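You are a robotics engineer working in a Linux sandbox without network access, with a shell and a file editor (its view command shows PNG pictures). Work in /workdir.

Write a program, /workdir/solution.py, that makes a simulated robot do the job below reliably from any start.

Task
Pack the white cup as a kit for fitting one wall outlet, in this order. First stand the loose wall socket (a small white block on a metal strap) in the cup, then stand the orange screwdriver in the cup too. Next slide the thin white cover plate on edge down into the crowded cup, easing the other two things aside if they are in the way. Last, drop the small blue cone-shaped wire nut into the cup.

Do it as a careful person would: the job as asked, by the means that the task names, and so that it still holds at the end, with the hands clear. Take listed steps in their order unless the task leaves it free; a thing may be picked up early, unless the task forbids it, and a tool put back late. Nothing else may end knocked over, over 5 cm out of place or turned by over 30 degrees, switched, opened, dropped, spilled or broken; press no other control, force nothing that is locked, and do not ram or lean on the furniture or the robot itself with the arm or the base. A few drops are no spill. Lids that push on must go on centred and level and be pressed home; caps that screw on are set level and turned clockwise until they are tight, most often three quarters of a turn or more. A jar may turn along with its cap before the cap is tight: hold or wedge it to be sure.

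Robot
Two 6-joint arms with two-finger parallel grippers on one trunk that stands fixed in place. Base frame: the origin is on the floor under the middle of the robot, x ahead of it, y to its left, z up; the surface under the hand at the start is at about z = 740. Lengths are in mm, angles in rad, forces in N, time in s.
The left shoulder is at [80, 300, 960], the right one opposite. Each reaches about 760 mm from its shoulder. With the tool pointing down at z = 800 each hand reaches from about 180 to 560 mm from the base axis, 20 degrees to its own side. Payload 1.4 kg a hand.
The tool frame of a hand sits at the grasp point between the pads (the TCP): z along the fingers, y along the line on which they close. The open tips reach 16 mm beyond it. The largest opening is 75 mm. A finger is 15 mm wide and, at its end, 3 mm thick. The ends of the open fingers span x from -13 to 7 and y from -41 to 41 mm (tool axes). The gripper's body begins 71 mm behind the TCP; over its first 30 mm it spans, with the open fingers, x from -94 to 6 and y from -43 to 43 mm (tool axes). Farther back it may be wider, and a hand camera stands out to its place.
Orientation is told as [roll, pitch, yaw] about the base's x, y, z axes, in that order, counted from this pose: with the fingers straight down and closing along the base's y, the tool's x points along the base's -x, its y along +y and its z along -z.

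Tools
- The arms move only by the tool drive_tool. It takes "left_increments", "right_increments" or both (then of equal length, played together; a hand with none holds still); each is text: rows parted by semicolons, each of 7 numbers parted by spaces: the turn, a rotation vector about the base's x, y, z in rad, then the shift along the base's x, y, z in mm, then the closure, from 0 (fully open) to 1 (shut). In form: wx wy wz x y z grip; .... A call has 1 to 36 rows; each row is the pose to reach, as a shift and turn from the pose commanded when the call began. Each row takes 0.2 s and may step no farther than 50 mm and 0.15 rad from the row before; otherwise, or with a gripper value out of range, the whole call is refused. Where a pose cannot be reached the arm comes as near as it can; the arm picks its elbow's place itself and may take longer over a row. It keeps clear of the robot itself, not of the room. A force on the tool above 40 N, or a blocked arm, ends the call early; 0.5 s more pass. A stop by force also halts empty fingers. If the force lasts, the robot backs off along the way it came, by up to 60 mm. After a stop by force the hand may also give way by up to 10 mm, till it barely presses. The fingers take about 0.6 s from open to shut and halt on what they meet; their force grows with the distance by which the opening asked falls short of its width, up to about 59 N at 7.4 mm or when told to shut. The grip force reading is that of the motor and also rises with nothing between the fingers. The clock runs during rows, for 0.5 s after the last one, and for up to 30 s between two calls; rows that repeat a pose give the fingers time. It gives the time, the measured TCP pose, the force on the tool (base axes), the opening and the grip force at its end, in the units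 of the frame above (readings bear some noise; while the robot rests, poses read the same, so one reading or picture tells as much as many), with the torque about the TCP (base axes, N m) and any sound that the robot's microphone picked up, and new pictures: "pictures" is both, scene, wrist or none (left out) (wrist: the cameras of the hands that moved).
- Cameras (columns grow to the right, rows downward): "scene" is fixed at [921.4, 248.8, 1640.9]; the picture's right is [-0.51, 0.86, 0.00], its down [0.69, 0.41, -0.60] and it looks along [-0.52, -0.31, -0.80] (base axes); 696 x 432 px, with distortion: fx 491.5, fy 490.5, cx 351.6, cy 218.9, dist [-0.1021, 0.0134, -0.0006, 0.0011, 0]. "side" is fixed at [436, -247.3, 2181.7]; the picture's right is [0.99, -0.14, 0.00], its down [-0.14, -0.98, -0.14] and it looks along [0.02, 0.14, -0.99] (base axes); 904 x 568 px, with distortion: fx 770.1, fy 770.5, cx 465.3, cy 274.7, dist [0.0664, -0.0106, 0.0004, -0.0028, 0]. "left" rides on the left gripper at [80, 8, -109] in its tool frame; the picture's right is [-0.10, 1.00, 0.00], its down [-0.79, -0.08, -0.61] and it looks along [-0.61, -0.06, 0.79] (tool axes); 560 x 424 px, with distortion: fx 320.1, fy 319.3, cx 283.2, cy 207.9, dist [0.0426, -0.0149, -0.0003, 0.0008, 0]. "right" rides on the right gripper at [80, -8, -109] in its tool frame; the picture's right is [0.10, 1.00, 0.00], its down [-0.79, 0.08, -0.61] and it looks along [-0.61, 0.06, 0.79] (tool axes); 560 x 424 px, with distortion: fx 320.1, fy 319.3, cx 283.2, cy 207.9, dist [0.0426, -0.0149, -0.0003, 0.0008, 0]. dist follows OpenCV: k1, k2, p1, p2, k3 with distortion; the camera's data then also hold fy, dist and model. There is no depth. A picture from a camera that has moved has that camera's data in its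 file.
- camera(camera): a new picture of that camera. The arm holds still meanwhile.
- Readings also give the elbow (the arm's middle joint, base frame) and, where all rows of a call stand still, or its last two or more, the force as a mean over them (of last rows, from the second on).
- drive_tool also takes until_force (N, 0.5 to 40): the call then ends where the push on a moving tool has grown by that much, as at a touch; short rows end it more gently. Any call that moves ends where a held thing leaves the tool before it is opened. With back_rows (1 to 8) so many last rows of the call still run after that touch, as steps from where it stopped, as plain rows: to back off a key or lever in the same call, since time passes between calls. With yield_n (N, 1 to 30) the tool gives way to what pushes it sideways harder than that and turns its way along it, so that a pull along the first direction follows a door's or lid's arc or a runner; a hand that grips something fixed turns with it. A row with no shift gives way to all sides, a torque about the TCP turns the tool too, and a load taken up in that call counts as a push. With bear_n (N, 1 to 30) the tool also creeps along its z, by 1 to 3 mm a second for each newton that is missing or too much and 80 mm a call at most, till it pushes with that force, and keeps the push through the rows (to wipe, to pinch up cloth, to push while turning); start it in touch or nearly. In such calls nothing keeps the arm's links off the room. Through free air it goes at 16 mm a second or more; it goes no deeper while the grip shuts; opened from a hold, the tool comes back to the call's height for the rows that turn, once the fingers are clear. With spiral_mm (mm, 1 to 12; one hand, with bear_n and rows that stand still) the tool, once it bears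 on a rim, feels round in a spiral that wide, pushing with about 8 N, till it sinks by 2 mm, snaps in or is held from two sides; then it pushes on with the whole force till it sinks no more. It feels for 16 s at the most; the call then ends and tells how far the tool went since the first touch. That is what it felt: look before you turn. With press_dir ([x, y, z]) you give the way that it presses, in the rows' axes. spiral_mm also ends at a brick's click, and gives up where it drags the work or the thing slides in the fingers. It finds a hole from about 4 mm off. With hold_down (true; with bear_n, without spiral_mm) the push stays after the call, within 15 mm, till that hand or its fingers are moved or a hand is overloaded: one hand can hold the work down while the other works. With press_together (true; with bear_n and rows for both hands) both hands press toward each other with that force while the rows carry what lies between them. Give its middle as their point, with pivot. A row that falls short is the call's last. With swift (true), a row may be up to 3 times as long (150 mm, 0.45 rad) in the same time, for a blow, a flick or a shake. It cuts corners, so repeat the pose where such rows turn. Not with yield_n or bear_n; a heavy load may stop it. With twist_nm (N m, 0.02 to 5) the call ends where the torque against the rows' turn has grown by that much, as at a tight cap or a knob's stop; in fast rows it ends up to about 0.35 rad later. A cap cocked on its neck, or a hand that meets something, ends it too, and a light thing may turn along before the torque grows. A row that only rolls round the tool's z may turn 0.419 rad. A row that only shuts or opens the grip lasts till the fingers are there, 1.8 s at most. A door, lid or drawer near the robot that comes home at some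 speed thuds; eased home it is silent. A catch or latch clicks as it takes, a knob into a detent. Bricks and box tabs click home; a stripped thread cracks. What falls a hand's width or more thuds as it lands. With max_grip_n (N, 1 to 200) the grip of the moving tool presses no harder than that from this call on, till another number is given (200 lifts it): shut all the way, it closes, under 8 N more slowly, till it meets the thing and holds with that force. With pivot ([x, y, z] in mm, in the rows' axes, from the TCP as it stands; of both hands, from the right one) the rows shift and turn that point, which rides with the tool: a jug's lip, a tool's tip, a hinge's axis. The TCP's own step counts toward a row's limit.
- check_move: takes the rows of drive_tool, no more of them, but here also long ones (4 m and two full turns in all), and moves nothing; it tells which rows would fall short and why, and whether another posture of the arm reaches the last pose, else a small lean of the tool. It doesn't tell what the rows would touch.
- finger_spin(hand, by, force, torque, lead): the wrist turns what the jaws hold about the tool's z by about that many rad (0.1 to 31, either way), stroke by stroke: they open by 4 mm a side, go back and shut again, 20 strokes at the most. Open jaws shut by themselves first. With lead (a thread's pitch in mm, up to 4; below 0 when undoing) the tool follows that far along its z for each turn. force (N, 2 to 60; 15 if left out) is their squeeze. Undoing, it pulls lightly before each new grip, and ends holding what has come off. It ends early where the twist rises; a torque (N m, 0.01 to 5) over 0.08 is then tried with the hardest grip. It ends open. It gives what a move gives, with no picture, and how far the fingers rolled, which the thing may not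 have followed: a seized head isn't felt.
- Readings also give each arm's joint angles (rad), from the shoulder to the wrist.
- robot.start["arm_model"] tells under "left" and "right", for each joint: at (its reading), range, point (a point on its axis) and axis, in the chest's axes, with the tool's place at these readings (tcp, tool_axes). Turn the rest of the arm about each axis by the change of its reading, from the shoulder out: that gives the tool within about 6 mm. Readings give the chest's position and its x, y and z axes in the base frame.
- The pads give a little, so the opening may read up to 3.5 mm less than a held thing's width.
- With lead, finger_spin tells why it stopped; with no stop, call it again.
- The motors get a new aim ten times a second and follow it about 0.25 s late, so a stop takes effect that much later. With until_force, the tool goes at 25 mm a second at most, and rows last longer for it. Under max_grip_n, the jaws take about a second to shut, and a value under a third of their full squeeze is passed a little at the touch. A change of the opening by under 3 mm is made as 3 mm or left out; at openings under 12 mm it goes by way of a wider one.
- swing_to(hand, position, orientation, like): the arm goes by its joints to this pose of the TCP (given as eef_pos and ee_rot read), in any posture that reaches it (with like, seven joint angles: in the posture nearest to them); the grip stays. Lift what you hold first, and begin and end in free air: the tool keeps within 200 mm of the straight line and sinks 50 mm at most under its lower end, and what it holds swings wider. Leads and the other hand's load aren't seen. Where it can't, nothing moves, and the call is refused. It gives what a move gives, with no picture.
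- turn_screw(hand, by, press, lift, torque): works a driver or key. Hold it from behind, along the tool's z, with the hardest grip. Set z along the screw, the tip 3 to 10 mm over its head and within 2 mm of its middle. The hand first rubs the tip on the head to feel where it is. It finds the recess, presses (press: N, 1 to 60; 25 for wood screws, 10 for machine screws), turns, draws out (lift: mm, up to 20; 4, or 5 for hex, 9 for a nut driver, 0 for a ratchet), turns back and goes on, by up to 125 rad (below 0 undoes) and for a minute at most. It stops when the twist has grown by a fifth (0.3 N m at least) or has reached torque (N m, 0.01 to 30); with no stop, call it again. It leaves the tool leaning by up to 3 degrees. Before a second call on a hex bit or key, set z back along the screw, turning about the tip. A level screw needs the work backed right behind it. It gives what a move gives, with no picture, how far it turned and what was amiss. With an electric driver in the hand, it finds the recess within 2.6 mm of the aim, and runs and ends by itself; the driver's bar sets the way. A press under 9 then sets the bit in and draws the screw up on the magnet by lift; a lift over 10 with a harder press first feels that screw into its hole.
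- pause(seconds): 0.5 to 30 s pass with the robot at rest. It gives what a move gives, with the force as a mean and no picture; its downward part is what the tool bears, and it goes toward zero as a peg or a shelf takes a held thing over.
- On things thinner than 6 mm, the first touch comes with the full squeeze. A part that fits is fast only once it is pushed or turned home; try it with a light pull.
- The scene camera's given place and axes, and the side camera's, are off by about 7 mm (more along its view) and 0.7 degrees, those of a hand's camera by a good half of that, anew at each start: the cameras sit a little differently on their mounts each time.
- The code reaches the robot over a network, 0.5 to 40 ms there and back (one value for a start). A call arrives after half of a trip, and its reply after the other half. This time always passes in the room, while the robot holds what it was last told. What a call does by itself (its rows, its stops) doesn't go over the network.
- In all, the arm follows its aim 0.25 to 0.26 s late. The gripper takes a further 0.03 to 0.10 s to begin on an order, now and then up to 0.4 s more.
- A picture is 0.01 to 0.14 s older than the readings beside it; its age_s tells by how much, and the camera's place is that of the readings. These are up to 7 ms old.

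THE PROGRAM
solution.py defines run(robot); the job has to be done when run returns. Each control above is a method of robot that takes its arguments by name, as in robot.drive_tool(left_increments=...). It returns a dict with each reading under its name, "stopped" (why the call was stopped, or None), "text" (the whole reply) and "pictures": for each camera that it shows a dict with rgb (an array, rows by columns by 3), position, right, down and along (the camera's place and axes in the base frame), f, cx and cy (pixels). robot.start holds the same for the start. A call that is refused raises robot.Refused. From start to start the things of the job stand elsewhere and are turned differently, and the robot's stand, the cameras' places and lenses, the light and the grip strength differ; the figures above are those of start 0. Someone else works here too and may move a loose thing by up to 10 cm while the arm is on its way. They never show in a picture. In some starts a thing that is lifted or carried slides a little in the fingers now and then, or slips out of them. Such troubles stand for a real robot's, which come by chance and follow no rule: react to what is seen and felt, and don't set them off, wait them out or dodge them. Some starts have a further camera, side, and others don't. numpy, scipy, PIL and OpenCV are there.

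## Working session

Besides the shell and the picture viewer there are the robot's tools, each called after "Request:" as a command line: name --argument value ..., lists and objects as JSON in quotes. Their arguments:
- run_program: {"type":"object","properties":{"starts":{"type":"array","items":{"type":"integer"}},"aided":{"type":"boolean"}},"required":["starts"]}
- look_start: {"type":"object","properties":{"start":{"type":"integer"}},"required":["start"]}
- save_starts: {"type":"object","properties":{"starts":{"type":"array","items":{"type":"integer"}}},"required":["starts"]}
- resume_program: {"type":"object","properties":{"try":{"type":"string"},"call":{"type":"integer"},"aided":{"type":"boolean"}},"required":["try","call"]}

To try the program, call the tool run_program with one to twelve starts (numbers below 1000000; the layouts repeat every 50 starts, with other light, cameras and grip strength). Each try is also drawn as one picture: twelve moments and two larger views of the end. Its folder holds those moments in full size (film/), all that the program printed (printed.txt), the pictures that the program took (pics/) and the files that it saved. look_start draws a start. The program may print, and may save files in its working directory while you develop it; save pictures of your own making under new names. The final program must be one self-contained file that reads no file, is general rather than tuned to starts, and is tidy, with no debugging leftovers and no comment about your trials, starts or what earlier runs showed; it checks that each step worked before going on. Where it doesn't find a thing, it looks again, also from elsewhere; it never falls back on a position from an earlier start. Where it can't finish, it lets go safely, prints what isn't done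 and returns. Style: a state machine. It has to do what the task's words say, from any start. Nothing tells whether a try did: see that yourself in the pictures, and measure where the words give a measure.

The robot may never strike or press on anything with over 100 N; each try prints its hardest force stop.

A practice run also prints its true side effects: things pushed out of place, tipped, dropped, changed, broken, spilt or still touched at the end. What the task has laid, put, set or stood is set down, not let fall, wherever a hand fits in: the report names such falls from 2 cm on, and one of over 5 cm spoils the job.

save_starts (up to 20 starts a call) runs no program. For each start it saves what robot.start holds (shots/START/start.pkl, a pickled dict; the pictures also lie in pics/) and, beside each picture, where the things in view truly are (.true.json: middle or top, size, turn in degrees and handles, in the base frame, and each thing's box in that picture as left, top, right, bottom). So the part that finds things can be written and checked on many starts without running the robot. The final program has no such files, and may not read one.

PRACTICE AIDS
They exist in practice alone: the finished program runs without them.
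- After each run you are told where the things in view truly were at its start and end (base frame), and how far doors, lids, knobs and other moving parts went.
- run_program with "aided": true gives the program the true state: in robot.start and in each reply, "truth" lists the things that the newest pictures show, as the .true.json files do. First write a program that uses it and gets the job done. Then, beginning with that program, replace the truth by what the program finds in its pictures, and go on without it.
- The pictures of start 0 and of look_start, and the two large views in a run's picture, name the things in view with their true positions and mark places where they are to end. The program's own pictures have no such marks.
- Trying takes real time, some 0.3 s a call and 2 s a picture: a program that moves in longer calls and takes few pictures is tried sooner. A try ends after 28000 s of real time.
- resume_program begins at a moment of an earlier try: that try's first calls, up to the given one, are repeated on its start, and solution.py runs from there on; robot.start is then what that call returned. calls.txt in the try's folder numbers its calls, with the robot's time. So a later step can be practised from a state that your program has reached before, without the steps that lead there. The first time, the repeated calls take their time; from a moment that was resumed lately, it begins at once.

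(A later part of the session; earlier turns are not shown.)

```bash
cd /workdir; wc -l dev/src/*.py; cat dev/src/07_job.py
```

```text
  203 dev/src/01_geometry.py
  187 dev/src/02_shapes.py
  394 dev/src/03_vision.py
   97 dev/src/04_bench.py
  183 dev/src/05_hand.py
  280 dev/src/06_plan.py
  633 dev/src/07_job.py
 1977 total


# ----------------------------------------------------------------------------------------- job

ORDER = ('socket', 'screwdriver', 'plate', 'nut')
PATIENCE = 14           # how many setbacks the job may have
MAX_STEPS = 250
BACK = Pose([0, 0, -70])

# Places of a thing's foot in the cup's axes, with y toward the side that the screwdriver's handle
# is to lean to, and the least and most lean toward x that a thing has on its way in.
HOVER = {'socket': (3, 0, 128), 'screwdriver': (-18, 0, 128), 'plate': (-24, 0, 128),
         'nut': (-12, -14, 145)}
LEANS = {'socket': (1, 5), 'screwdriver': (-1, 9), 'plate': (-4, 2)}
HANDLE_BEARING = 72 * DEG


class Job:
    """The state machine. Each state is a method that returns the next state."""

    def __init__(self, robot):
        self.robot, self.bench = robot, Bench()
        self.hands = {side: Hand(robot, side, self.bench) for side in SIDES}
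        self.left, self.right = self.hands['left'], self.hands['right']
        self.todo = list(ORDER)
        self.setbacks = 0
        self.hints = {}             # where the fixed cameras last showed each thing, best first
        self.near_edge = BENCH[1, 0]    # the table reaches at least this far toward the robot
        self.facing = 0.0           # the heading of the cup's x
        self.side = 1               # 1 if the cup's y is to the left, -1 if to the right
        self.packed = {}            # how the things stand in the cup, in its axes
        self.cup_is_fresh = False   # whether it was found anew since the load was taken
        self.pick = self.spot = None

    def run(self):
        state = self.begin
        for _ in range(MAX_STEPS):
            try:
                state = state()
            except (Trouble, self.robot.Refused) as trouble:
                print('Setback:', trouble)
                self.setbacks += getattr(trouble, 'weight', 1)
                state = self.recover if self.setbacks <= PATIENCE else None
            if not state:
                break
        self.finish()

    @property
    def name(self):
        return self.todo[0]

    # --- getting about

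    def blocks(self, but=None):
        """The obstacles, leaving one thing out."""
        blocks = [CHEST] + [thing_block(name, self.bench.pose(name))
                            for name in self.bench.known if name != but]
        for name, pose in self.bench.clutter.items():
            blocks += [Block(pose, *part[:3], TABLE + part[3]) for part in CLUTTER[name].bulk]
        if 'screwdriver' in self.packed:
            neck, butt = self.cup_frame() @ self.packed['screwdriver'] @ [[-5, 0, 0], [-102, 0, 0]]
            blocks.append(Block(Pose((neck + butt) / 2, about_z(bearing(butt - neck))),
                                norm((butt - neck)[:2]) / 2, 0, 18, butt[2] + 8))
        return blocks

    def travel(self, hand, goal, blocks=()):
        hand.trail = []
        hand.follow(route(hand, goal, self.blocks() + list(blocks)))

    def rest(self, hand, blocks=()):
        if norm(hand.pose.p - resting_pose(hand.side).p) > 25:
            self.travel(hand, resting_pose(hand.side), blocks)

    def alone(self, hand):
        """Clear the other arm out of a hand's way."""
        self.rest(self.right if hand is self.left else self.left)
        return hand

    # --- finding things

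    def survey(self):
        """Look at the whole bench with the fixed cameras."""
        held = [hand.load.name for hand in self.hands.values() if hand.load]
        sightings = {name: [] for name in ['cup'] + self.todo if name not in held}
        for hand in self.hands.values():
            self.rest(hand)
        for camera in sorted(set(self.robot.start['pictures']) - set(SIDES)):
            picture = self.robot.camera(camera=camera)['pictures'][camera]
            view = View(picture, camera_pose(picture))
            for name, found in sightings.items():
                for seen in find(view, name):
                    place = view.on_level(view.project(seen.pose.p), SHAPES[name].height)
                    found.append((seen.score, Pose(place, seen.pose.R)))
            for name in set(CLUTTER) - set(self.bench.clutter):
                self.note_clutter(view, name)
        for name, found in sightings.items():
            self.hints[name] = []
            for score, pose in sorted(found, key=lambda item: -item[0]):
                if score > SHAPES[name].proof - 0.08 and all(norm(pose.p - other.p) > 60
                                                             for other in self.hints[name]):
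                    self.hints[name].append(pose)
            if self.hints[name] and (name not in self.bench.known
                                     or norm(self.hints[name][0].p - self.bench.pose(name).p) > 45):
                self.bench.put(name, self.hints[name][0])

    def note_clutter(self, view, name):
        seen = find_clutter(view, name)
        if seen:
            self.bench.clutter[name] = seen.pose

    def sight(self, hand, name, radius, hidden=lambda view: view):
        """Find a thing in a hand's last picture, within a radius of where it is thought to be."""
        view, expected = hidden(hand.view()), self.bench.pose(name)
        if name != 'cup' and self.name != ORDER[0]:
            view.blind(self.cup_frame() @ MOUTH)
        window = np.array([expected.p[:2] - radius, expected.p[:2] + radius])
        for seen in find(view, name, window, expected)[:2]:
            from_tool = hand.pose.inverse() @ seen.pose
            proof = SHAPES[name].proof - 0.1 * (norm(seen.pose.p - expected.p) < 15)
            if seen.score > proof and self.bench.observe(name, seen, hand.side, hand.read):
                if name != 'cup':
                    self.near_edge = min(self.near_edge,
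                                         footprint(name, self.bench.pose(name))[:, 0].min())
                return hand.pose @ from_tool
        return None

    def look(self, hand, name, radius=140):
        """Take a picture and find a thing in it, and also whatever else it shows well."""
        hand.shoot()
        seen = self.sight(hand, name, radius)
        if seen:
            view = hand.view()
            for other in sorted(self.bench.known - {name}):
                if view.shows(self.extent(other)).mean() > 0.85:
                    self.sight(hand, other, 40)
            for other in CLUTTER:
                self.note_clutter(view, other)
        return seen is not None

    def extent(self, name, border=0):
        """Points that a picture should show of a thing."""
        length, width, _ = SHAPES[name].half + border
        points = lattice((-length, 0, length), (-width, 0, width), (0,))
        if name == 'cup':
            points = np.vstack([CUP_RIM[40::4, :3], lattice((-30, 30), (-30, 30), (-60,))])
        return self.bench.pose(name) @ points

    def visit(self, hand, name):
        """Look for a thing where it is thought to be, from up to two places."""
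        slopes = (30, 40, 50, 60) if name == 'cup' else (40, 50, 60, 72, 85)
        tried = []
        for pose in viewpoints(hand, self.extent(name, 35), self.blocks(), 225, slopes):
            if all(norm(pose.p - other.p) > 70 for other in tried):
                self.travel(hand, pose)
                if self.look(hand, name):
                    return True
                tried.append(pose)
            if len(tried) == 2:
                break
        return False

    def looker(self, name):
        far_right = self.bench.pose(name).p[1] < (0 if name == 'screwdriver' else -130)
        return self.alone(self.right if far_right and name != 'cup' else self.left)

    def sweep(self, name):
        """Search the bench with the hands' cameras, part by part."""
        for x, y in ((440, 100), (440, 380), (600, 240), (440, -200), (560, -50)):
            hand = self.alone(self.left if y > 0 else self.right)
            part = lattice((-100, 0, 100), (-130, 0, 130), (0,)) + [x, y, TABLE]
            for pose in itertools.islice(viewpoints(hand, part, self.blocks(), 330, (45, 60)), 1):
                self.travel(hand, pose)
                hand.shoot()
                for seen in find(hand.view(), name)[:1]:
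                    if seen.score > SHAPES[name].proof - 0.08:
                        yield seen.pose

    def seek(self, name):
        """Get a close sighting: where the thing was, where the fixed cameras hint, or anywhere."""
        if name in self.bench.known and self.visit(self.looker(name), name):
            return
        self.survey()
        for hint in itertools.chain(self.hints[name][:3], self.sweep(name)):
            self.bench.put(name, hint)
            if self.visit(self.looker(name), name):
                return
        self.bench.known.discard(name)
        raise Missing(f'the {name} was not found')

    def left_arm(self):
        """The room that the left arm takes up."""
        tool = self.left.pose.p
        return Block(Pose((tool + shoulder('left')) / 2, about_z(outward('left', tool))),
                     norm((tool - shoulder('left'))[:2]) / 2, 0, 70, 1400)

    def take_post(self):
        """Bring the right hand's camera to where it sees the cup and the room over it from the side."""
        frame, arm = self.cup_frame(), self.left_arm()
        points = frame @ np.vstack([lattice((-40, 40), (-40, 40), (0, 106)),
                                    lattice((-15,), (-30, 30), (150, 190, 235))])
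        self.right.closure = 0.0
        for pose in viewpoints(self.right, points, self.blocks() + [arm], 260, (15, 25),
                               self.facing + np.array([60, 65, 55, 50, 70, 45, 40, 80]) * DEG):
            self.travel(self.right, pose, [arm])
            return

    def cup_view(self, hand, cup):
        """A hand's last picture in the cup's axes, given where that picture shows the cup."""
        tool = self.cup_frame().inverse() @ (hand.pose - (cup.p - self.bench.pose('cup').p))
        return hand.shade(View(hand.picture, tool @ hand.mount), tool)

    def watch(self):
        """With the right hand's camera, find the cup, and how the left hand's load stands to it."""
        left, right, load = self.left, self.right, self.left.load
        right.shoot()
        cup = self.sight(right, 'cup', 130, lambda view: left.shade(view, left.pose))
        if cup and load and load.name != 'nut':
            tool = self.cup_frame().inverse() @ left.pose
            view = left.shade(self.cup_view(right, cup), tool, load=False)
            seen = find_held(view, load.name, tool, load.pose)
            self.trace('watch', left, seen, tool)
            if seen.score > 0.33:
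                load.pose = tool.inverse() @ seen.pose
        return cup is not None

    def trace(self, *args):
        pass

    # --- states: fetching

    def begin(self):
        self.survey()
        for name in self.bench.known - {'cup'}:
            self.near_edge = min(self.near_edge,
                                 footprint(name, self.bench.pose(name))[:, 0].min() + 20)
        return self.find_cup

    def find_cup(self):
        """Find the cup with the left hand, and let the right hand's camera learn where that is."""
        self.seek('cup')
        if self.name == ORDER[0]:
            self.facing = outward('left', self.bench.pose('cup').p)
            self.side = max((1, -1), key=self.room_for_handle)
        self.take_post()
        self.watch()
        return self.inspect if self.name in self.packed else self.locate

    def follow_cup(self):
        """Find the cup again without the left hand's camera, which its load blinds."""
        before = self.bench.pose('cup').p
        self.survey()
        for hint in self.hints['cup'][:2]:
            unmoved = norm(hint.p - before) < 30
            self.bench.put('cup', Pose(before) if unmoved else hint, 4.0 if unmoved else 20.0)
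            self.take_post()
            if self.watch() or unmoved:
                self.cup_is_fresh = True
                return self.carry
        self.bench.put('cup', Pose(before))
        raise Missing('the cup was not found')

    def room_for_handle(self, side):
        """How far the screwdriver's handle would be from the things that are picked up after it."""
        handle = self.cup_frame() @ (80 * heading(side * HANDLE_BEARING))
        return min([150] + [norm(self.bench.pose(name).p - handle)
                            for name in self.bench.known & {'plate', 'nut'}])

    def packing_grip(self):
        """The grip for the next thing, with the slants at which the arm can put it in the cup."""
        name, frame = self.name, self.cup_frame()

        def reach(grasp):
            return min(inverse('left', frame @ stood(name, UP * z, (lean, 0)) @ grasp)[1]
                       for z in (0, 150) for lean in LEANS[name]) / MIN_MARGIN

        return PACKING_GRIPS[name] if name == 'nut' else PACKING_GRIPS[name].narrowed(reach)

    def locate(self):
        self.cup_is_fresh = False
        self.seek(self.name)
        return self.choose

    def choose(self):
        """Take the thing for packing if the left hand can; else hand it over or shift it first."""
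        name = self.name
        grip, pose, blocks = self.packing_grip(), self.bench.pose(name), self.blocks(but=name)
        options = [(pick.worth + 0.4, pick, None) for pick in picks(['left'], grip, pose, blocks)[:1]]
        if name == 'screwdriver':
            options += [(pick.worth + 0.3, pick, None)
                        for pick in picks(['right'], SHIFTING_GRIPS[name], pose, blocks)[:1]]
        if name in SHIFTING_GRIPS and not any(worth > 0.95 for worth, _, _ in options):
            options.append(plan_shift(grip, pose, blocks, self.near_edge))
        worth, self.pick, self.spot = max(options, key=lambda option: option[0],
                                          default=(0, None, None))
        self.trace('choose', worth)
        if not self.pick:
            raise Trouble(f'no hand can get at the {name}')
        return self.approach

    def thing(self):
        """The thing's pose as last seen, turned the way round that the pick has it."""
        return min(ways_round(self.name, self.bench.pose(self.name)),
                   key=lambda pose: norm(self.pick.thing.twist_to(pose)[3:]))

    def approach(self):
        """Bring the open fingers over the thing, making sure that it is still there."""
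        hand, name = self.alone(self.hands[self.pick.side]), self.name
        hand.closure = 1 - self.pick.grip.opening / FULL_OPENING
        self.travel(hand, self.thing() @ self.pick.grasp + LIFT)
        if not self.look(hand, name):
            raise Trouble(f'the {name} is not where it was')
        moved = self.pick.thing.twist_to(self.thing())
        if norm(moved[:3]) > 12 or norm(moved[3:]) > 8 * DEG:
            return self.choose
        return self.grasp

    def line_up(self, hand, height):
        """Hover over the grasp, and give the thing's pose as the hand's camera sees it from there."""
        hand.settle(self.thing() @ self.pick.grasp + UP * height, 2.0, step=10)
        hand.shoot()
        seen = self.sight(hand, self.name, 20)
        thing = self.thing()
        if not seen or self.name == 'nut':
            return thing
        twists = [thing.twist_to(pose) for pose in ways_round(self.name, seen)]
        return thing.twisted(min(twists, key=lambda twist: norm(twist[3:])) * [1, 1, 0.6, 0.4, 0.4, 1])

    def span_plate(self, hand, tool):
        """Get the fingers down on both sides of the plate: one against its edge, then the other."""
        def freedom(side):
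            pose = straddle(tool, side, 5, 3)
            return min(hand.margin(pose) / 0.1,
                       gap(self.blocks(but='plate'), pose @ self.pick.grip.bulk) / 15)

        side = max((1, -1), key=freedom)
        hand.move(straddle(tool, side, 5, 12), step=5)
        hand.settle(straddle(tool, side, 5, 3), 1.2, step=4)
        hand.move(straddle(tool, side, -4.5, 2.5), step=3)
        self.trace('at grasp', hand, tool)
        tool = tool - side * 4.5 * tool.R[:, 1]
        hand.move(tool + UP * 2, tool - UP * 3, step=3)
        hand.relax()

    def grasp(self):
        hand, name, grip = self.hands[self.pick.side], self.name, self.pick.grip
        thing = self.line_up(hand, 20 if name == 'plate' else 32)
        tool = thing @ self.pick.grasp
        if name == 'plate':
            self.span_plate(hand, tool)
        else:
            hand.settle(tool + UP * 10, 1.2, step=8)
            hand.move(tool, step=4)
        self.trace('at grasp', hand, tool)
        hand.grip(grip.force)
        self.trace('gripped', hand)
        if not grip.holds(hand):
            hand.open(grip.opening)
            hand.move(tool + LIFT)
            raise Trouble(f'the fingers did not close on the {name} as they should')
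        held = hand.pose.inverse() @ thing
        held.p[1] = 0
        hand.load = Load(name, held, hand.opening)
        self.bench.known.discard(name)
        hand.move(tool + UP * 25, tool + LIFT)
        if self.spot:
            return self.shift
        return self.carry if hand is self.left else self.hand_over

    def put_down(self, hand, spot):
        name, opening = hand.load.name, min(FULL_OPENING, hand.load.width + 24)
        tool = spot @ hand.load.pose.inverse()
        self.travel(hand, tool + LIFT)
        hand.settle(tool + UP * 14, 2.0)
        hand.move(tool - UP * 3, step=4)
        hand.relax()
        self.trace('shifted', hand, tool)
        hand.open(opening)
        self.bench.put(name, spot, 6.0)
        hand.move(tool + UP * 20, tool + LIFT)

    def shift(self):
        """Put the thing down again, where the left hand can take it for packing."""
        self.put_down(self.hands[self.pick.side], self.spot)
        return self.choose

    def hand_over(self):
        """Pass the screwdriver from the right hand to the left, which takes it from behind."""
        left, right, grip = self.left, self.right, self.packing_grip()
        grasp = Pose(R=about_x(math.pi)) @ Pose([-62, 0, -4], grip.grasps[0].R)
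        thing = meeting(right.load, grasp)
        self.travel(right, thing @ right.load.pose.inverse())
        thing = right.pose @ right.load.pose
        left.closure = 0.0
        self.travel(left, thing @ grasp @ Pose([30, 0, -70]),
                    [Block(Pose(thing.p - [0, 100, 0]), 110, 100, 15, 1200)])
        for stand_off, aside in (([30, 0, -70], 16), ([8, 0, -36], 6)):
            left.settle(thing @ grasp @ Pose(stand_off), 3.0)
            left.shoot()
            seen = find_in_fingers(left.own_view(), 'screwdriver', left.pose.inverse() @ thing, aside)
            self.trace('meet', left, seen, left.pose.inverse() @ thing)
            if seen.score > 0.3:
                thing = left.pose @ seen.pose
        left.settle(thing @ grasp, 1.5, step=8)
        left.grip(grip.force)
        self.trace('gripped', left)
        if not grip.holds(left):
            left.open()
            left.move(left.pose @ BACK)
            raise Trouble('the left hand missed the screwdriver')
        left.load = Load('screwdriver', grasp.inverse() @ Pose(R=about_x(math.pi)), left.opening)
        right.open(60)
        right.move(right.pose @ BACK)
        self.rest(right, [Block(Pose(thing.p + [0, 100, 0]), 110, 100, 15, 1200)])
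        return self.carry

    # --- states: packing

    def cup_frame(self):
        return Pose([*self.bench.pose('cup').p[:2], FLOOR], about_z(self.facing))

    def standing(self, foot, lean=(0, 0)):
        """The left tool's pose that stands its load on a place in the cup, leaning by degrees."""
        load, frame = self.left.load, self.cup_frame()
        foot = np.array(foot) * [1, self.side, 1]

        def tool(extra):
            if load.name == 'nut':
                axes = tool_axes(self.facing, (62 - extra) * DEG)
                return Pose(frame @ foot - axes @ load.pose.p, axes)
            return (frame @ stood(load.name, foot, (lean[0] + extra, lean[1] * self.side))
                    @ load.pose.inverse())

        return max((tool(extra) for extra in sorted(range(-10, 11), key=abs)),
                   key=lambda pose: min(self.left.margin(pose), 0.02))

    def carry(self):
        """Bring the load over the cup, coming from the side that is free."""
        hand, place = self.alone(self.left), np.array(HOVER[self.name])
        self.travel(hand, self.standing(place + [-30, 0, 22]))
        hand.settle(self.standing(place + [0, 0, 6]), 3.0, step=10)
        return self.align

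    def align(self):
        """Check from the side that the load is over the cup, and put that right."""
        cup = self.bench.pose('cup').p
        self.bench.loosen('cup', 4.0)
        self.take_post()
        if not self.watch() and not self.cup_is_fresh:
            return self.follow_cup
        if norm(self.bench.pose('cup').p - cup) > 15:
            return self.carry
        self.rest(self.right, [self.left_arm()])
        self.left.settle(self.standing(HOVER[self.name]), 1.2)
        self.trace('hover', self.left)
        return {'socket': self.stand_socket, 'screwdriver': self.stand_screwdriver,
                'plate': self.slide_plate, 'nut': self.drop_nut}[self.name]

    def foot(self):
        """Where in the cup the foot of the left hand's load is."""
        load = self.left.load
        place = self.cup_frame().inverse() @ (self.left.pose @ load.pose @ FOOT[load.name])
        return place * [1, self.side, 1]

    def lower(self, *stages, step=4, slack=12):
        """Move the load through stages (foot, lean), and tell whether it came down so far."""
        self.left.move(*(self.standing(*stage) for stage in stages), step=step)
        self.trace('h%d' % stages[-1][0][2], self.left)
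        return self.foot()[2] < max(stages[-1][0][2], 0) + slack

    def let_go(self, opening, *way_out):
        """Open the left hand, and leave by shifts given as (back along the fingers, up)."""
        hand, load = self.left, self.left.load
        self.trace('down', hand)
        hand.loosen_grip()
        self.packed[load.name] = self.cup_frame().inverse() @ hand.pose @ load.pose
        hand.open(opening)
        pose = hand.pose
        hand.move(*(pose @ Pose([0, 0, -back]) + UP * up for back, up in way_out), step=10)
        return self.inspect

    def stand_socket(self):
        """Stand the socket with its back to the far wall, leaning so that the fingers clear the rim."""
        slant = math.degrees(math.acos(self.left.load.pose.R[2, 0]))
        lean = min(max(4, slant - 64), 8)
        x = 14 - 1.5 * lean
        self.left.move(self.standing((3, -1, 80), (1, 0)), step=10)
        self.left.settle(self.standing((x - 1, -2, 16), (lean, 0)), 1.5, step=10)
        self.trace('h16', self.left)
        if not self.lower(((x, -2, -3), (lean, 0)), step=3):
            raise Trouble('the socket did not reach the floor of the cup')
        return self.let_go(30, (10, 22), (60, 50))

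    def stand_screwdriver(self):
        """Stand the screwdriver across the cup, in front of the socket, with its neck on the rim.

        On the way its tip sweeps the floor, which sets the socket up again if its foot has slid out.
        """
        way = heading(HANDLE_BEARING)
        sweep = heading(self.side * bearing(-self.packed['socket'].R[:, 2]))
        self.left.settle(self.standing(-25 * sweep + UP * 50, (5, 0)), 1.5, step=12)
        if not self.lower(*((-30 * sweep + UP * z, (6, 0)) for z in (30, 13))):
            raise Trouble('something was in the way of the screwdriver')
        self.left.move(self.standing((1, 0, 13)), step=4)
        self.trace('swept', self.left)
        self.left.settle(self.standing(-24 * way + UP * 14, 24 * way), 2.0, step=8)
        self.trace('h14', self.left)
        if not self.lower((-29 * way + UP * 7, 27 * way), (-30 * way - UP * 1, 27.5 * way), step=3):
            raise Trouble('the screwdriver did not reach the floor of the cup')
        self.left.relax()
        return self.let_go(FULL_OPENING, (40, 0), (80, 10))

    def slide_plate(self):
        """Put the plate in corner first, and slide it down along the screwdriver."""
        self.left.settle(self.standing((-22, 3, 119), (0, -10)), 1.2)
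        self.left.settle(self.standing((-9, 3, 119), (0, -10)), 1.2, step=5)
        self.trace('h119', self.left)
        for stages in ((((-9, 3, 103), (0, -10)),),
                       (((-9, -3, 103), (0, -10)), ((-9, -3, 93), (0, -9)), ((-9, 0, 75), (0, 0))),
                       (((-8, 0, 48), (-1, 0)),), (((-6, 0, 25), (-2, 0)),)):
            if not self.lower(*stages, slack=7):
                return self.ease_aside
        return self.seat_plate

    def seat_plate(self):
        """Feel for the floor, which the plate reaches only near the middle of the cup."""
        for x in (-4, 0, -7):
            if self.lower(((x, 0, 14), (-2, 0)), ((x, 0, -2), (-2, 0)), step=3, slack=4):
                break
        if self.foot()[2] > 12:
            return self.ease_aside
        self.left.relax()
        return self.let_go(FULL_OPENING, (20, 4), (70, 25))

    def ease_aside(self):
        """Ease what stops the plate toward the far wall, and draw the plate out to try again."""
        foot = self.foot() * [1, 0, 1]
        self.left.move(*(self.standing(foot + shift) for shift in ([0, 0, 4], [8, 0, 8], [0, 0, 12])),
                       step=3)
        raise Trouble('something was in the way of the plate')

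    def drop_nut(self):
        """Drop the nut before the plate, or behind it if the plate leans on the near rim."""
        top = self.packed['plate'] @ [-57, 0, 0]
        self.left.settle(self.standing((-25, -4, 123) if top[0] > -11 else (2, -21, 123)), 1.5, step=8)
        return self.let_go(34, (15, 15), (70, 30))

    def inspect(self):
        """Make sure that the cup still stands, and that the thing is in it and not beside it."""
        hand, name = self.left, self.name
        hand.closure = 0.0
        self.bench.loosen('cup', 10.0)
        if not self.visit(self.alone(hand), 'cup'):
            self.seek('cup')
        view = self.cup_view(hand, self.sight(hand, 'cup', 20) or self.bench.pose('cup'))
        seen = find_in_cup(view, name) if name != 'nut' else None
        self.trace('inspect', hand, seen)
        if seen and seen.score > 0.3:
            self.packed[name] = seen.pose
        elif self.lies_by_cup(name) or name not in self.packed:
            self.packed.pop(name, None)
            return self.locate
        self.bench.known.discard(name)
        self.todo.pop(0)
        return self.locate if self.todo else None

    def lies_by_cup(self, name):
        self.survey()
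        for hint in self.hints[name][:2]:
            if norm((hint.p - self.cup_frame().p)[:2]) < 250:
                self.bench.put(name, hint)
                if self.visit(self.looker(name), name):
                    return True
        return False

    # --- states: setbacks

    def free(self, hand):
        """Take a hand out from among the things: with a load the way that it came, else backward."""
        if hand.closure == 1 and not hand.load:
            hand.open(min(FULL_OPENING, hand.opening + 12))
        way, backward = [], [hand.pose @ Pose([0, 0, -back]) + UP * back / 4 for back in (30, 60, 90)]
        for pose in [hand.pose] + (hand.trail[::-1] if hand.load else backward):
            way.append(pose)
            if hand_gap(self.blocks(), pose, hand.opening, hand.load) > 12:
                break
        if way[1:]:
            hand.move(*way[1:], step=8)

    def fold(self, hand):
        """Bring an arm to rest, and put its aim right if that has gone astray."""
        self.free(hand)
        with contextlib.suppress(Unreachable):
            self.rest(hand)
        if hand.astray:
            hand.swing(resting_pose(hand.side))

    def recover(self):
        """Get the hands clear, and take the step up again from what they hold."""
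        left, right = self.left, self.right
        lost_at_cup = (self.name in self.bench.known and 'cup' in self.bench.known and norm(
            (self.bench.pose(self.name).p - self.cup_frame().p)[:2]) < 60)
        if left.load and right.load:
            right.open()
        if norm(left.pose.p - right.pose.p) < 130:
            empty = right if left.load else left
            empty.open()
            empty.move(empty.pose @ BACK)
        self.fold(right)
        self.fold(left)
        if left.load or right.load:
            self.bench.loosen('cup', 10.0)
            return self.shift if self.spot else self.carry if left.load else self.hand_over
        if 'cup' not in self.bench.known:
            return self.find_cup
        return self.inspect if lost_at_cup or self.name in self.packed else self.locate

    def finish(self):
        """Put down what is still held, fold the arms away, and tell what is not done."""
        for hand in self.hands.values():
            try:
                if self.todo:
                    self.free(hand)
                spot = hand.load and plan_put_down(hand, self.blocks(), self.near_edge)
                if spot:
                    self.put_down(hand, spot)
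                self.rest(hand)
            except (Trouble, self.robot.Refused) as trouble:
                print('Setback:', trouble)
        print('Not in the cup: ' + ', '.join(self.todo) if self.todo else 'The cup is packed.')


def run(robot):
    Job(robot).run()
```

```bash
cd /workdir; cat dev/src/05_hand.py dev/src/06_plan.py
```

```text
# --------------------------------------------------------------------------------------- hands

FULL_OPENING = 75.0
FRICTION = np.array([0.14, 0.64, 0.28, 0.18, 0.13, 0.15]) * DEG    # how far a joint trails its aim
AIM_RANGE = (JOINT_RANGE[:, 0] + [0.01, 0.01, FOREARM_BEND + 0.06, 0.01, 0.01, 0.01],
             JOINT_RANGE[:, 1] - 0.01)
MAX_SAG = np.array([0.4, 0.8, 0.8, 2.2, 0.6, 0.8]) * DEG


class Load:
    """A thing in a hand, with its pose in the tool's axes and its width between the fingers."""

    def __init__(self, name, pose, width=0.0):
        self.name, self.pose, self.width = name, pose, width

    def corners(self):
        length, width, top = SHAPES[self.name].half
        if self.name == 'screwdriver':
            slices = [(-102, 14, 14), (-50, 17, 17), (5, 13, 13), (55, 3, 3), (102, 3, 3)]
        else:
            slices = [(x * length, width, top / 2) for x in (-1, 0, 1)]
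        return self.pose @ [[x, a * y, b * z] for x, y, z in slices for a in (-1, 1) for b in (-1, 1)]


class Hand:
    """One arm. Its methods take and give true poses, by way of the errors found so far."""

    def __init__(self, robot, side, bench):
        self.robot, self.side, self.bench = robot, side, bench
        self.take_readings(robot.start)
        self.aim = self.read            # the pose last commanded, as the readings would give it
        self.astray = False             # whether that is only a guess, after a call was cut short
        self.way = np.zeros(6)          # which way each joint last turned
        self.sag = np.zeros(6)          # how far each joint gives under the load
        self.closure = 0.0
        self.load = None
        self.trail = []                 # where its straight moves began, since it last travelled
        self.picture = robot.start['pictures'][side]
        self.given_mount = self.read.inverse() @ camera_pose(self.picture)
        self.mount, self.mount_errors = self.given_mount, []
        self.refine_mount(self.picture)

    def take_readings(self, reply):
        roll, pitch, yaw = reply[self.side + '_ee_rot']
        self.read = Pose(reply[self.side + '_eef_pos'],
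                         about_z(yaw) @ about_y(pitch) @ about_x(roll) @ FINGERS_DOWN)
        self.opening = reply[self.side + '_opening']

    @property
    def pose(self):
        return self.bench.true_pose(self.side, self.read)

    @property
    def joints(self):
        return inverse(self.side, self.read)[0]

    def margin(self, pose):
        return self.bench.joints_for(self.side, pose)[1]

    # --- seeing

    def refine_mount(self, picture):
        """Find how the camera truly sits from where it sees the open fingers."""
        view, fingers = View(picture, self.mount), finger_outline(self.opening)
        guess = Pose()
        if len(self.mount_errors) < 3:
            guess = slide(view, lambda eye: fingers, [guess], 11, 10)
        seen = fit(view, lambda eye: fingers, guess, (6, 6, 6, 0.2, 0.2, 0.2))
        if seen.score > 0.65:
            self.mount_errors.append(self.given_mount.twist_to(seen.pose.inverse() @ self.mount))
            self.mount = self.given_mount.twisted(np.median(self.mount_errors, axis=0))

    def shade(self, camera, tool, load=True):
        """Leave out of a picture what the gripper and its load hide."""
        for hull in gripper_hulls(self.opening):
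            camera.blind(tool @ hull)
        if load and self.load:
            camera.blind(tool @ self.load.corners())
        return camera

    def shoot(self):
        self.picture = self.robot.camera(camera=self.side)['pictures'][self.side]
        self.read = camera_pose(self.picture) @ self.given_mount.inverse()
        if self.opening > 50 and not self.load and len(self.mount_errors) < 7:
            self.refine_mount(self.picture)

    def view(self):
        """The last picture, placed in the room."""
        return self.shade(View(self.picture, self.pose @ self.mount), self.pose)

    def own_view(self):
        """The last picture, placed in the tool's axes."""
        return self.shade(View(self.picture, self.mount, FAINT_NEAR), Pose(), load=False)

    # --- moving

    def drive(self, aims, **options):
        """Command these aims, in as many rows as they need."""
        rows = [self.aim]
        for aim in aims:
            rows += line(rows[-1], aim, 45.0, 0.14)
        for first in range(1, len(rows), 36):
            twists = [self.aim.twist_to(row) for row in rows[first:first + 36]]
            text = '; '.join(' '.join('%.4f' % v for v in (*t[3:], *t[:3], self.closure))
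                             for t in twists)
            reply = self.robot.drive_tool(**{self.side + '_increments': text}, **options)
            self.take_readings(reply)
            fell_short = 'out of reach' in reply['text']
            self.aim = self.aim.twisted(twists[-1])
            if fell_short or reply['stopped']:
                self.aim, self.astray = self.read, True
            if self.load and (self.opening < self.load.width / 2
                              or 'left the tool' in (reply['stopped'] or '')):
                load, self.load = self.load, None
                self.bench.put(load.name, self.pose @ load.pose, 60.0)
                raise Trouble(f'the {load.name} slipped out of the {self.side} hand')
            if reply['stopped']:
                raise Trouble(f'the {self.side} arm was stopped: {reply["stopped"]}')
            if fell_short:
                raise Unreachable(f'the {self.side} arm fell short of a pose')

    def swing(self, pose):
        """Go by the joints to a pose in free air, whatever was commanded before."""
        joints = self.bench.joints_for(self.side, pose)[0]
        aim = forward(self.side, joints)[0]
        axes = aim.R @ FINGERS_DOWN
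        angles = [math.atan2(axes[2, 1], axes[2, 2]), -math.asin(axes[2, 0]), bearing(axes[:, 0])]
        reply = self.robot.swing_to(hand=self.side, position=aim.p.tolist(), orientation=angles,
                                    like=np.insert(joints, 2, 0).tolist())
        self.take_readings(reply)
        self.aim, self.astray = (self.read, True) if reply['stopped'] else (aim, False)

    def follow(self, poses):
        """Pass through poses, a row each, aiming past each by the joints' friction."""
        at, aims = self.joints, []
        for pose in poses:
            goal = self.bench.joints_for(self.side, pose)[0]
            turning = np.abs(goal - at) > 0.06 * DEG
            self.way = np.where(turning, np.sign(goal - at), self.way)
            at = np.where(turning, goal, at)
            aim = np.clip(goal + self.sag + self.way * FRICTION, *AIM_RANGE)
            aims.append(forward(self.side, aim)[0])
        self.drive(aims)

    def move(self, *poses, step=15.0):
        """Go through poses in straight lines."""
        path = [self.pose]
        self.trail.append(self.pose)
        for pose in poses:
            path += line(path[-1], pose, step, step / 200)
        self.follow(path[1:])

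    def settle(self, pose, tolerance=1.0, step=15.0):
        """Go to a pose in free air, and lead the aim until the soft joints have come to it."""
        self.move(pose, step=step)
        for _ in range(4):
            miss = self.pose.twist_to(pose)
            if max(norm(miss[:3]), 80 * norm(miss[3:])) <= tolerance:
                return
            error = self.bench.joints_for(self.side, pose)[0] - self.joints
            self.sag += error * np.where(error * self.way > 0, 0.9, 0.4)
            self.sag = np.clip(self.sag, -MAX_SAG, MAX_SAG)
            self.follow([pose])

    def relax(self):
        """Stop pressing on whatever the hand has met."""
        self.way = np.zeros(6)
        self.drive([forward(self.side, self.joints + self.sag)[0]])

    def grip(self, force):
        self.closure = 1.0
        self.drive([self.aim] * 6, max_grip_n=force)

    def loosen_grip(self):
        """Take the squeeze off, so that the load is let go without a jolt."""
        self.drive([self.aim] * 2, max_grip_n=2)

    def open(self, opening=FULL_OPENING):
        self.load, self.closure = None, 1 - opening / FULL_OPENING
        self.drive([self.aim] * 4)
        self.sag = np.zeros(6)


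# ------------------------------------------------------------------------------------ planning

MIN_MARGIN = 0.04       # least distance of a joint from its limit
LOW_CLUTTER = 34.0      # how high unseen things on the table are taken to stand
LIFT = UP * 60


GRIPPER_BODY = np.vstack([lattice((-94, -69, -44, -19, 6), (-43, -15, 15, 43), (-71, -101)),
                          lattice((-76, -44, -12), (-30, 30), (-130, -165)),
                          lattice((-140, -108), (-30, 0, 30), (-135, -195)),
                          lattice((67, 93), (-21, 21), (-105, -135)),
                          lattice((10, 38), (0,), (-118,))])
FINGER = np.array([[7, 0, 16], [-4, 0, 16], [7, 3, 14], [-4, 3, 14], [7.5, 4, 0], [-13, 3, 2],
                   [8, 6, -14], [-28, 5, -15], [8, 14, -35], [-46, 8, -35], [8, 23, -56],
                   [-30, 23, -56], [-60, 23, -56], [-90, 23, -56], [-90, 0, -56], [-66, 0, -45]])


def finger_points(opening):
    return np.vstack([FINGER * [1, s, 1] + [0, s * opening / 2, 0] for s in (1, -1)])


class Block:
    """An upright obstacle whose footprint is a rectangle with a border."""

    def __init__(self, pose, length, width, border, top, sureness=1):
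        self.pose, self.half, self.border, self.top = pose, np.array([length, width]), border, top
        self.sureness = sureness    # a gap to something whose place is well known counts for more

    def gap(self, points):
        local = np.abs((points - self.pose.p) @ self.pose.R[:, :2]) - self.half
        level = np.linalg.norm(np.maximum(local, 0), axis=-1) + np.minimum(local.max(-1), 0)
        return np.maximum(level - self.border, points[..., 2] - self.top).min() * self.sureness


CHEST = Block(Pose([0, 0, 0]), 168, 420, 0, 935, sureness=3)


def thing_block(name, pose):
    length, width, top = SHAPES[name].half
    if length == width:
        return Block(pose, 0, 0, length, TABLE + top)
    return Block(pose, length, width, 0, TABLE + top)


def gap(blocks, points):
    return min(block.gap(points) for block in blocks)


def hand_gap(blocks, pose, opening, load=None):
    """How far a gripper and its load are from the obstacles and, near enough, from the table."""
    points = np.vstack([GRIPPER_BODY, finger_points(opening)] + ([load.corners()] if load else []))
    points = pose @ points
    return min(gap(blocks, points), points[:, 2].min() - TABLE - LOW_CLUTTER)


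def joint_path(side, stops):
    """Poses along even sweeps of the joints from each stop to the next."""
    joints = [inverse(side, stop)[0] for stop in stops]
    path = []
    for a, b in zip(joints, joints[1:]):
        count = max(2, math.ceil(max(np.abs(b - a) / [0.05, 0.06, 0.08, 0.11, 0.11, 0.12])))
        path += [forward(side, a + (b - a) * k / count)[0] for k in (*range(1, count + 1), count)]
    return path


def perch(side, point):
    """A high, half-folded pose that faces a point."""
    yaw = outward(side, point)
    return Pose(shoulder(side) + heading(yaw) * 400 + UP * 135, tool_axes(yaw, 40 * DEG))


def route(hand, goal, blocks):
    """The plainest path to a goal that keeps clear of the obstacles, or else the clearest."""
    start, side = hand.pose, hand.side

    def clearance(pose):
        return hand_gap(blocks, pose, hand.opening, hand.load)

    def raised(pose):
        back = -heading(outward(side, pose.p))
        return [[]] + [[pose + shift] for shift in (UP * 60, UP * 40 + back * 70, UP * 130,
                                                    UP * 130 + back * 90)
                       if hand.margin(pose + shift) > 0]

    ways = [first + last for first in raised(start) for last in raised(goal)]
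    ways.sort(key=len)
    ways += [way[:1] + [perch(side, start.p), perch(side, goal.p)] + way[1:] for way in ways]
    wanted = min(25.0, clearance(start) - 3, clearance(goal) - 3)
    best = None
    for way in ways:
        path = joint_path(side, [start] + way + [goal])
        least = min(clearance(pose) for pose in path)
        if least >= wanted:
            return path
        if best is None or least > best[0]:
            best = least, path
    return best[1]


def viewpoints(hand, points, blocks, distance, slopes, azimuths=None):
    """Tool poses from which a hand's camera sees these points, the best first."""
    camera = hand.shade(Camera(hand.picture, hand.mount), Pose())
    target, side, now = points.mean(0), hand.side, hand.joints
    if azimuths is None:
        azimuths = outward(side, target) + np.array([0, -25, 25, -50, 50]) * DEG
    ranked = []
    for (rank, azimuth), slope, pitch, yaw, scale in itertools.product(
            enumerate(azimuths), slopes, range(-40, 70, 10), (-28, 0, 28), (1.0, 1.15, 1.35)):
        if not 35 <= slope + pitch <= 95:
            continue
        eye = target + distance * scale * (UP * math.sin(slope * DEG)
                                           - heading(azimuth) * math.cos(slope * DEG))
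        axes = tool_axes(azimuth + yaw * DEG, pitch * DEG)
        pose = Pose(eye - axes @ hand.mount.p, axes)
        local = pose.inverse() @ points
        share = camera.shows(local).mean()
        if share > 0.5:
            joints, margin = inverse(side, pose)
            if margin > 0.06:
                off_middle = norm(camera.project(local.mean(0)) - camera.middle + [0, 70]) / 300
                ranked.append((3 * share - scale - 0.3 * off_middle - 0.25 * norm(joints - now)
                               - 0.06 * rank, pose))
    for _, pose in sorted(ranked, key=lambda item: -item[0]):
        if hand.margin(pose) > MIN_MARGIN and hand_gap(blocks, pose, hand.opening, hand.load) > 25:
            yield pose


def resting_pose(side):
    """Folded up over the table's edge, where the arm hides nothing from the fixed cameras."""
    yaw = 15 * DEG * SIDES[side]
    return Pose(shoulder(side) + heading(yaw) * 250 + UP * 85, tool_axes(yaw, 25 * DEG))


HALF_TURN = Pose(R=about_z(math.pi))


class Grip:
    """How a thing is taken from the table."""

    def __init__(self, name, places, slants, tips, opening, width, force, slack=4.5,
                 either_way=False):
        self.name, self.opening, self.force = name, opening, force
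        self.widths = width - slack, width + slack      # what the shut fingers may read
        self.bulk = np.vstack([GRIPPER_BODY, finger_points(opening), finger_points(width)])
        self.grasps = []    # the tool's poses in the thing's axes, the best first
        for along, slant in itertools.product(places, np.array(slants) * DEG):
            depth = 16 * math.sin(slant) + max(13 * math.cos(slant), -7 * math.cos(slant))
            place = [along - 16 * math.cos(slant), 0, TABLE + tips + depth - SHAPES[name].height]
            axes = about_y(slant - math.pi / 2) @ np.diag([1.0, -1.0, -1.0])
            self.grasps.append(Pose(place, axes))
            if either_way:
                self.grasps.append(Pose(place, HALF_TURN.R @ axes))

    def holds(self, hand):
        return self.widths[0] < hand.opening < self.widths[1]

    def narrowed(self, worth):
        """This grip with just the grasps that are worth 1 or more, or else with the best one."""
        grip = copy.copy(self)
        grip.grasps = [g for g in self.grasps if worth(g) >= 1] or [max(self.grasps, key=worth)]
        return grip


# Places are the fingertips' along the thing's x, tips their height; slants are from x to the fingers.
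PACKING_GRIPS = {
    'socket': Grip('socket', [-45.5], [62, 66, 58, 70], tips=6, opening=45, width=17.5, force=30),
    'screwdriver': Grip('screwdriver', [-59], [76, 72, 80, 84],
                        tips=2.5, opening=56, width=32, force=45),
    'plate': Grip('plate', [-48], [66, 70, 62, 74], tips=0, opening=75, width=69.5, force=30),
    'nut': Grip('nut', [0], [125, 115, 105, 95, 85, 75],
                tips=4, opening=40, width=17, force=20, slack=11),
}
SHIFTING_GRIPS = {
    'socket': Grip('socket', [0], [90, 100, 80, 110, 70, 120, 130],
                   tips=3, opening=60, width=33, force=35),
    'screwdriver': Grip('screwdriver', [-7], [90, 100, 80, 110, 120],
                        tips=2.5, opening=48, width=25, force=45, either_way=True),
    'plate': Grip('plate', [0, 42, -42], [90, 100, 80, 110, 120],
                  tips=0, opening=75, width=69.5, force=30),
}


def straddle(tool, side, out, up):
    """A grasp rolled about one fingertip so that the other is raised, then shifted out and up."""
    across = side * tool.R[:, 1]
    tip = tool @ [0, side * FULL_OPENING / 2, 16]
    return tool.turned_about(tip, turn(np.cross(UP, across) * 9 * DEG)) + (across * out + UP * up)


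def ways_round(name, pose):
    """The poses in which a resting thing looks the same."""
    if name == 'nut':
        return [Pose(pose.p, about_z(yaw * DEG)) for yaw in range(0, 360, 15)]
    return [pose] if name == 'screwdriver' else [pose, pose @ HALF_TURN]


def ease(side, tool, grip, blocks):
    """How easily a hand gets down to a grasp: 1 with room to spare, 0 at the limit."""
    reach = inverse(side, tool)[1] / 0.14
    if reach <= 0:
        return reach
    clearance = gap(blocks, tool @ grip.bulk) / 22
    return min(1.0, reach, clearance, inverse(side, tool + LIFT)[1] / 0.14)


class Pick:
    """A hand, a grip, and the tool's pose in the axes of the thing turned one way round."""

    def __init__(self, side, grip, thing, grasp, worth):
        self.side, self.grip, self.thing, self.grasp, self.worth = side, grip, thing, grasp, worth


def picks(sides, grip, pose, blocks):
    """The ways to pick a thing up, the best first."""
    found = []
    for side, thing, (rank, grasp) in itertools.product(sides, ways_round(grip.name, pose),
                                                        enumerate(grip.grasps)):
        tool = thing @ grasp
        worth = ease(side, tool, grip, blocks)
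        if worth > 0:
            worth -= 0.15 * rank / len(grip.grasps) + 0.02 * abs(inverse(side, tool)[0][5])
            found.append(Pick(side, grip, thing, grasp, worth))
    return sorted(found, key=lambda pick: -pick.worth)


def footprint(name, pose):
    length, width, _ = SHAPES[name].half
    return pose @ lattice(np.linspace(-length, length, 7), (-width, 0, width), (0,)) * [1, 1, 0]


def room(name, spot, blocks, near_edge):
    """How well a spot on the table takes a thing: 1 with room to spare, 0 at the limit."""
    points = footprint(name, spot)
    return min(gap(blocks, points) / 35, (points[:, 0].min() - near_edge + 6) / 8)


def plan_shift(final, pose, blocks, near_edge):
    """A pick, and a free spot to put the thing down on from which the final grip can take it."""
    name, grasp, best = final.name, final.grasps[0], (0.0, None, None)
    holds = picks(SIDES, SHIFTING_GRIPS[name], pose, blocks)
    places = lattice(near_edge + np.arange(45, 180, 25), np.arange(-20, 460, 30), (pose.p[2],))
    for place in sorted(places, key=lambda place: norm(place - pose.p)):
        for yaw in np.arange(75, 286, 15) * DEG:
            spot = Pose(place, about_z(outward('left', place) + yaw))
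            worth = min(ease('left', spot @ grasp, final, blocks),
                        room(name, spot, blocks, near_edge)) - norm(place - pose.p) / 2000
            for hold, end in itertools.product(holds[:10] if worth > best[0] else (),
                                               ways_round(name, spot)):
                both = min(worth, hold.worth,
                           ease(hold.side, end @ hold.grasp, hold.grip, blocks))
                if both > best[0]:
                    best = both, hold, end
    return best


def plan_put_down(hand, blocks, near_edge):
    """The nearest free spot on which a hand can put its load down."""
    load, height = hand.load, SHAPES[hand.load.name].height
    places = lattice(near_edge + np.arange(45, 180, 25), np.arange(-300, 460, 30), (height,))
    for place in sorted(places, key=lambda place: norm(place - hand.pose.p)):
        for yaw, flip in itertools.product(np.arange(0, 360, 20) * DEG, (0, math.pi)):
            spot = Pose(place, about_z(yaw) @ about_x(flip))
            tool = spot @ load.pose.inverse()
            if (tool.R[2, 2] < 0 and room(load.name, spot, blocks, near_edge) > 0.7
                    and ease(hand.side, tool, SHIFTING_GRIPS['plate'], blocks) > 0.5):
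                return spot
    return None


def meeting(load, grasp):
    """A pose between the arms where the left hand can take a load over from the right hand."""
    def reach(thing):
        return min(inverse('right', thing @ load.pose.inverse())[1],
                   *(inverse('left', thing @ grasp @ Pose([0, 0, -back]))[1] for back in (0, 70)))

    return max((Pose([x, 0, 1010], about_z(yaw * DEG) @ about_y(tip * DEG) @ about_x(math.pi / 2))
                for x in (380, 400, 420) for tip in range(0, 181, 15) for yaw in (-15, 0, 15)),
               key=reach)
```

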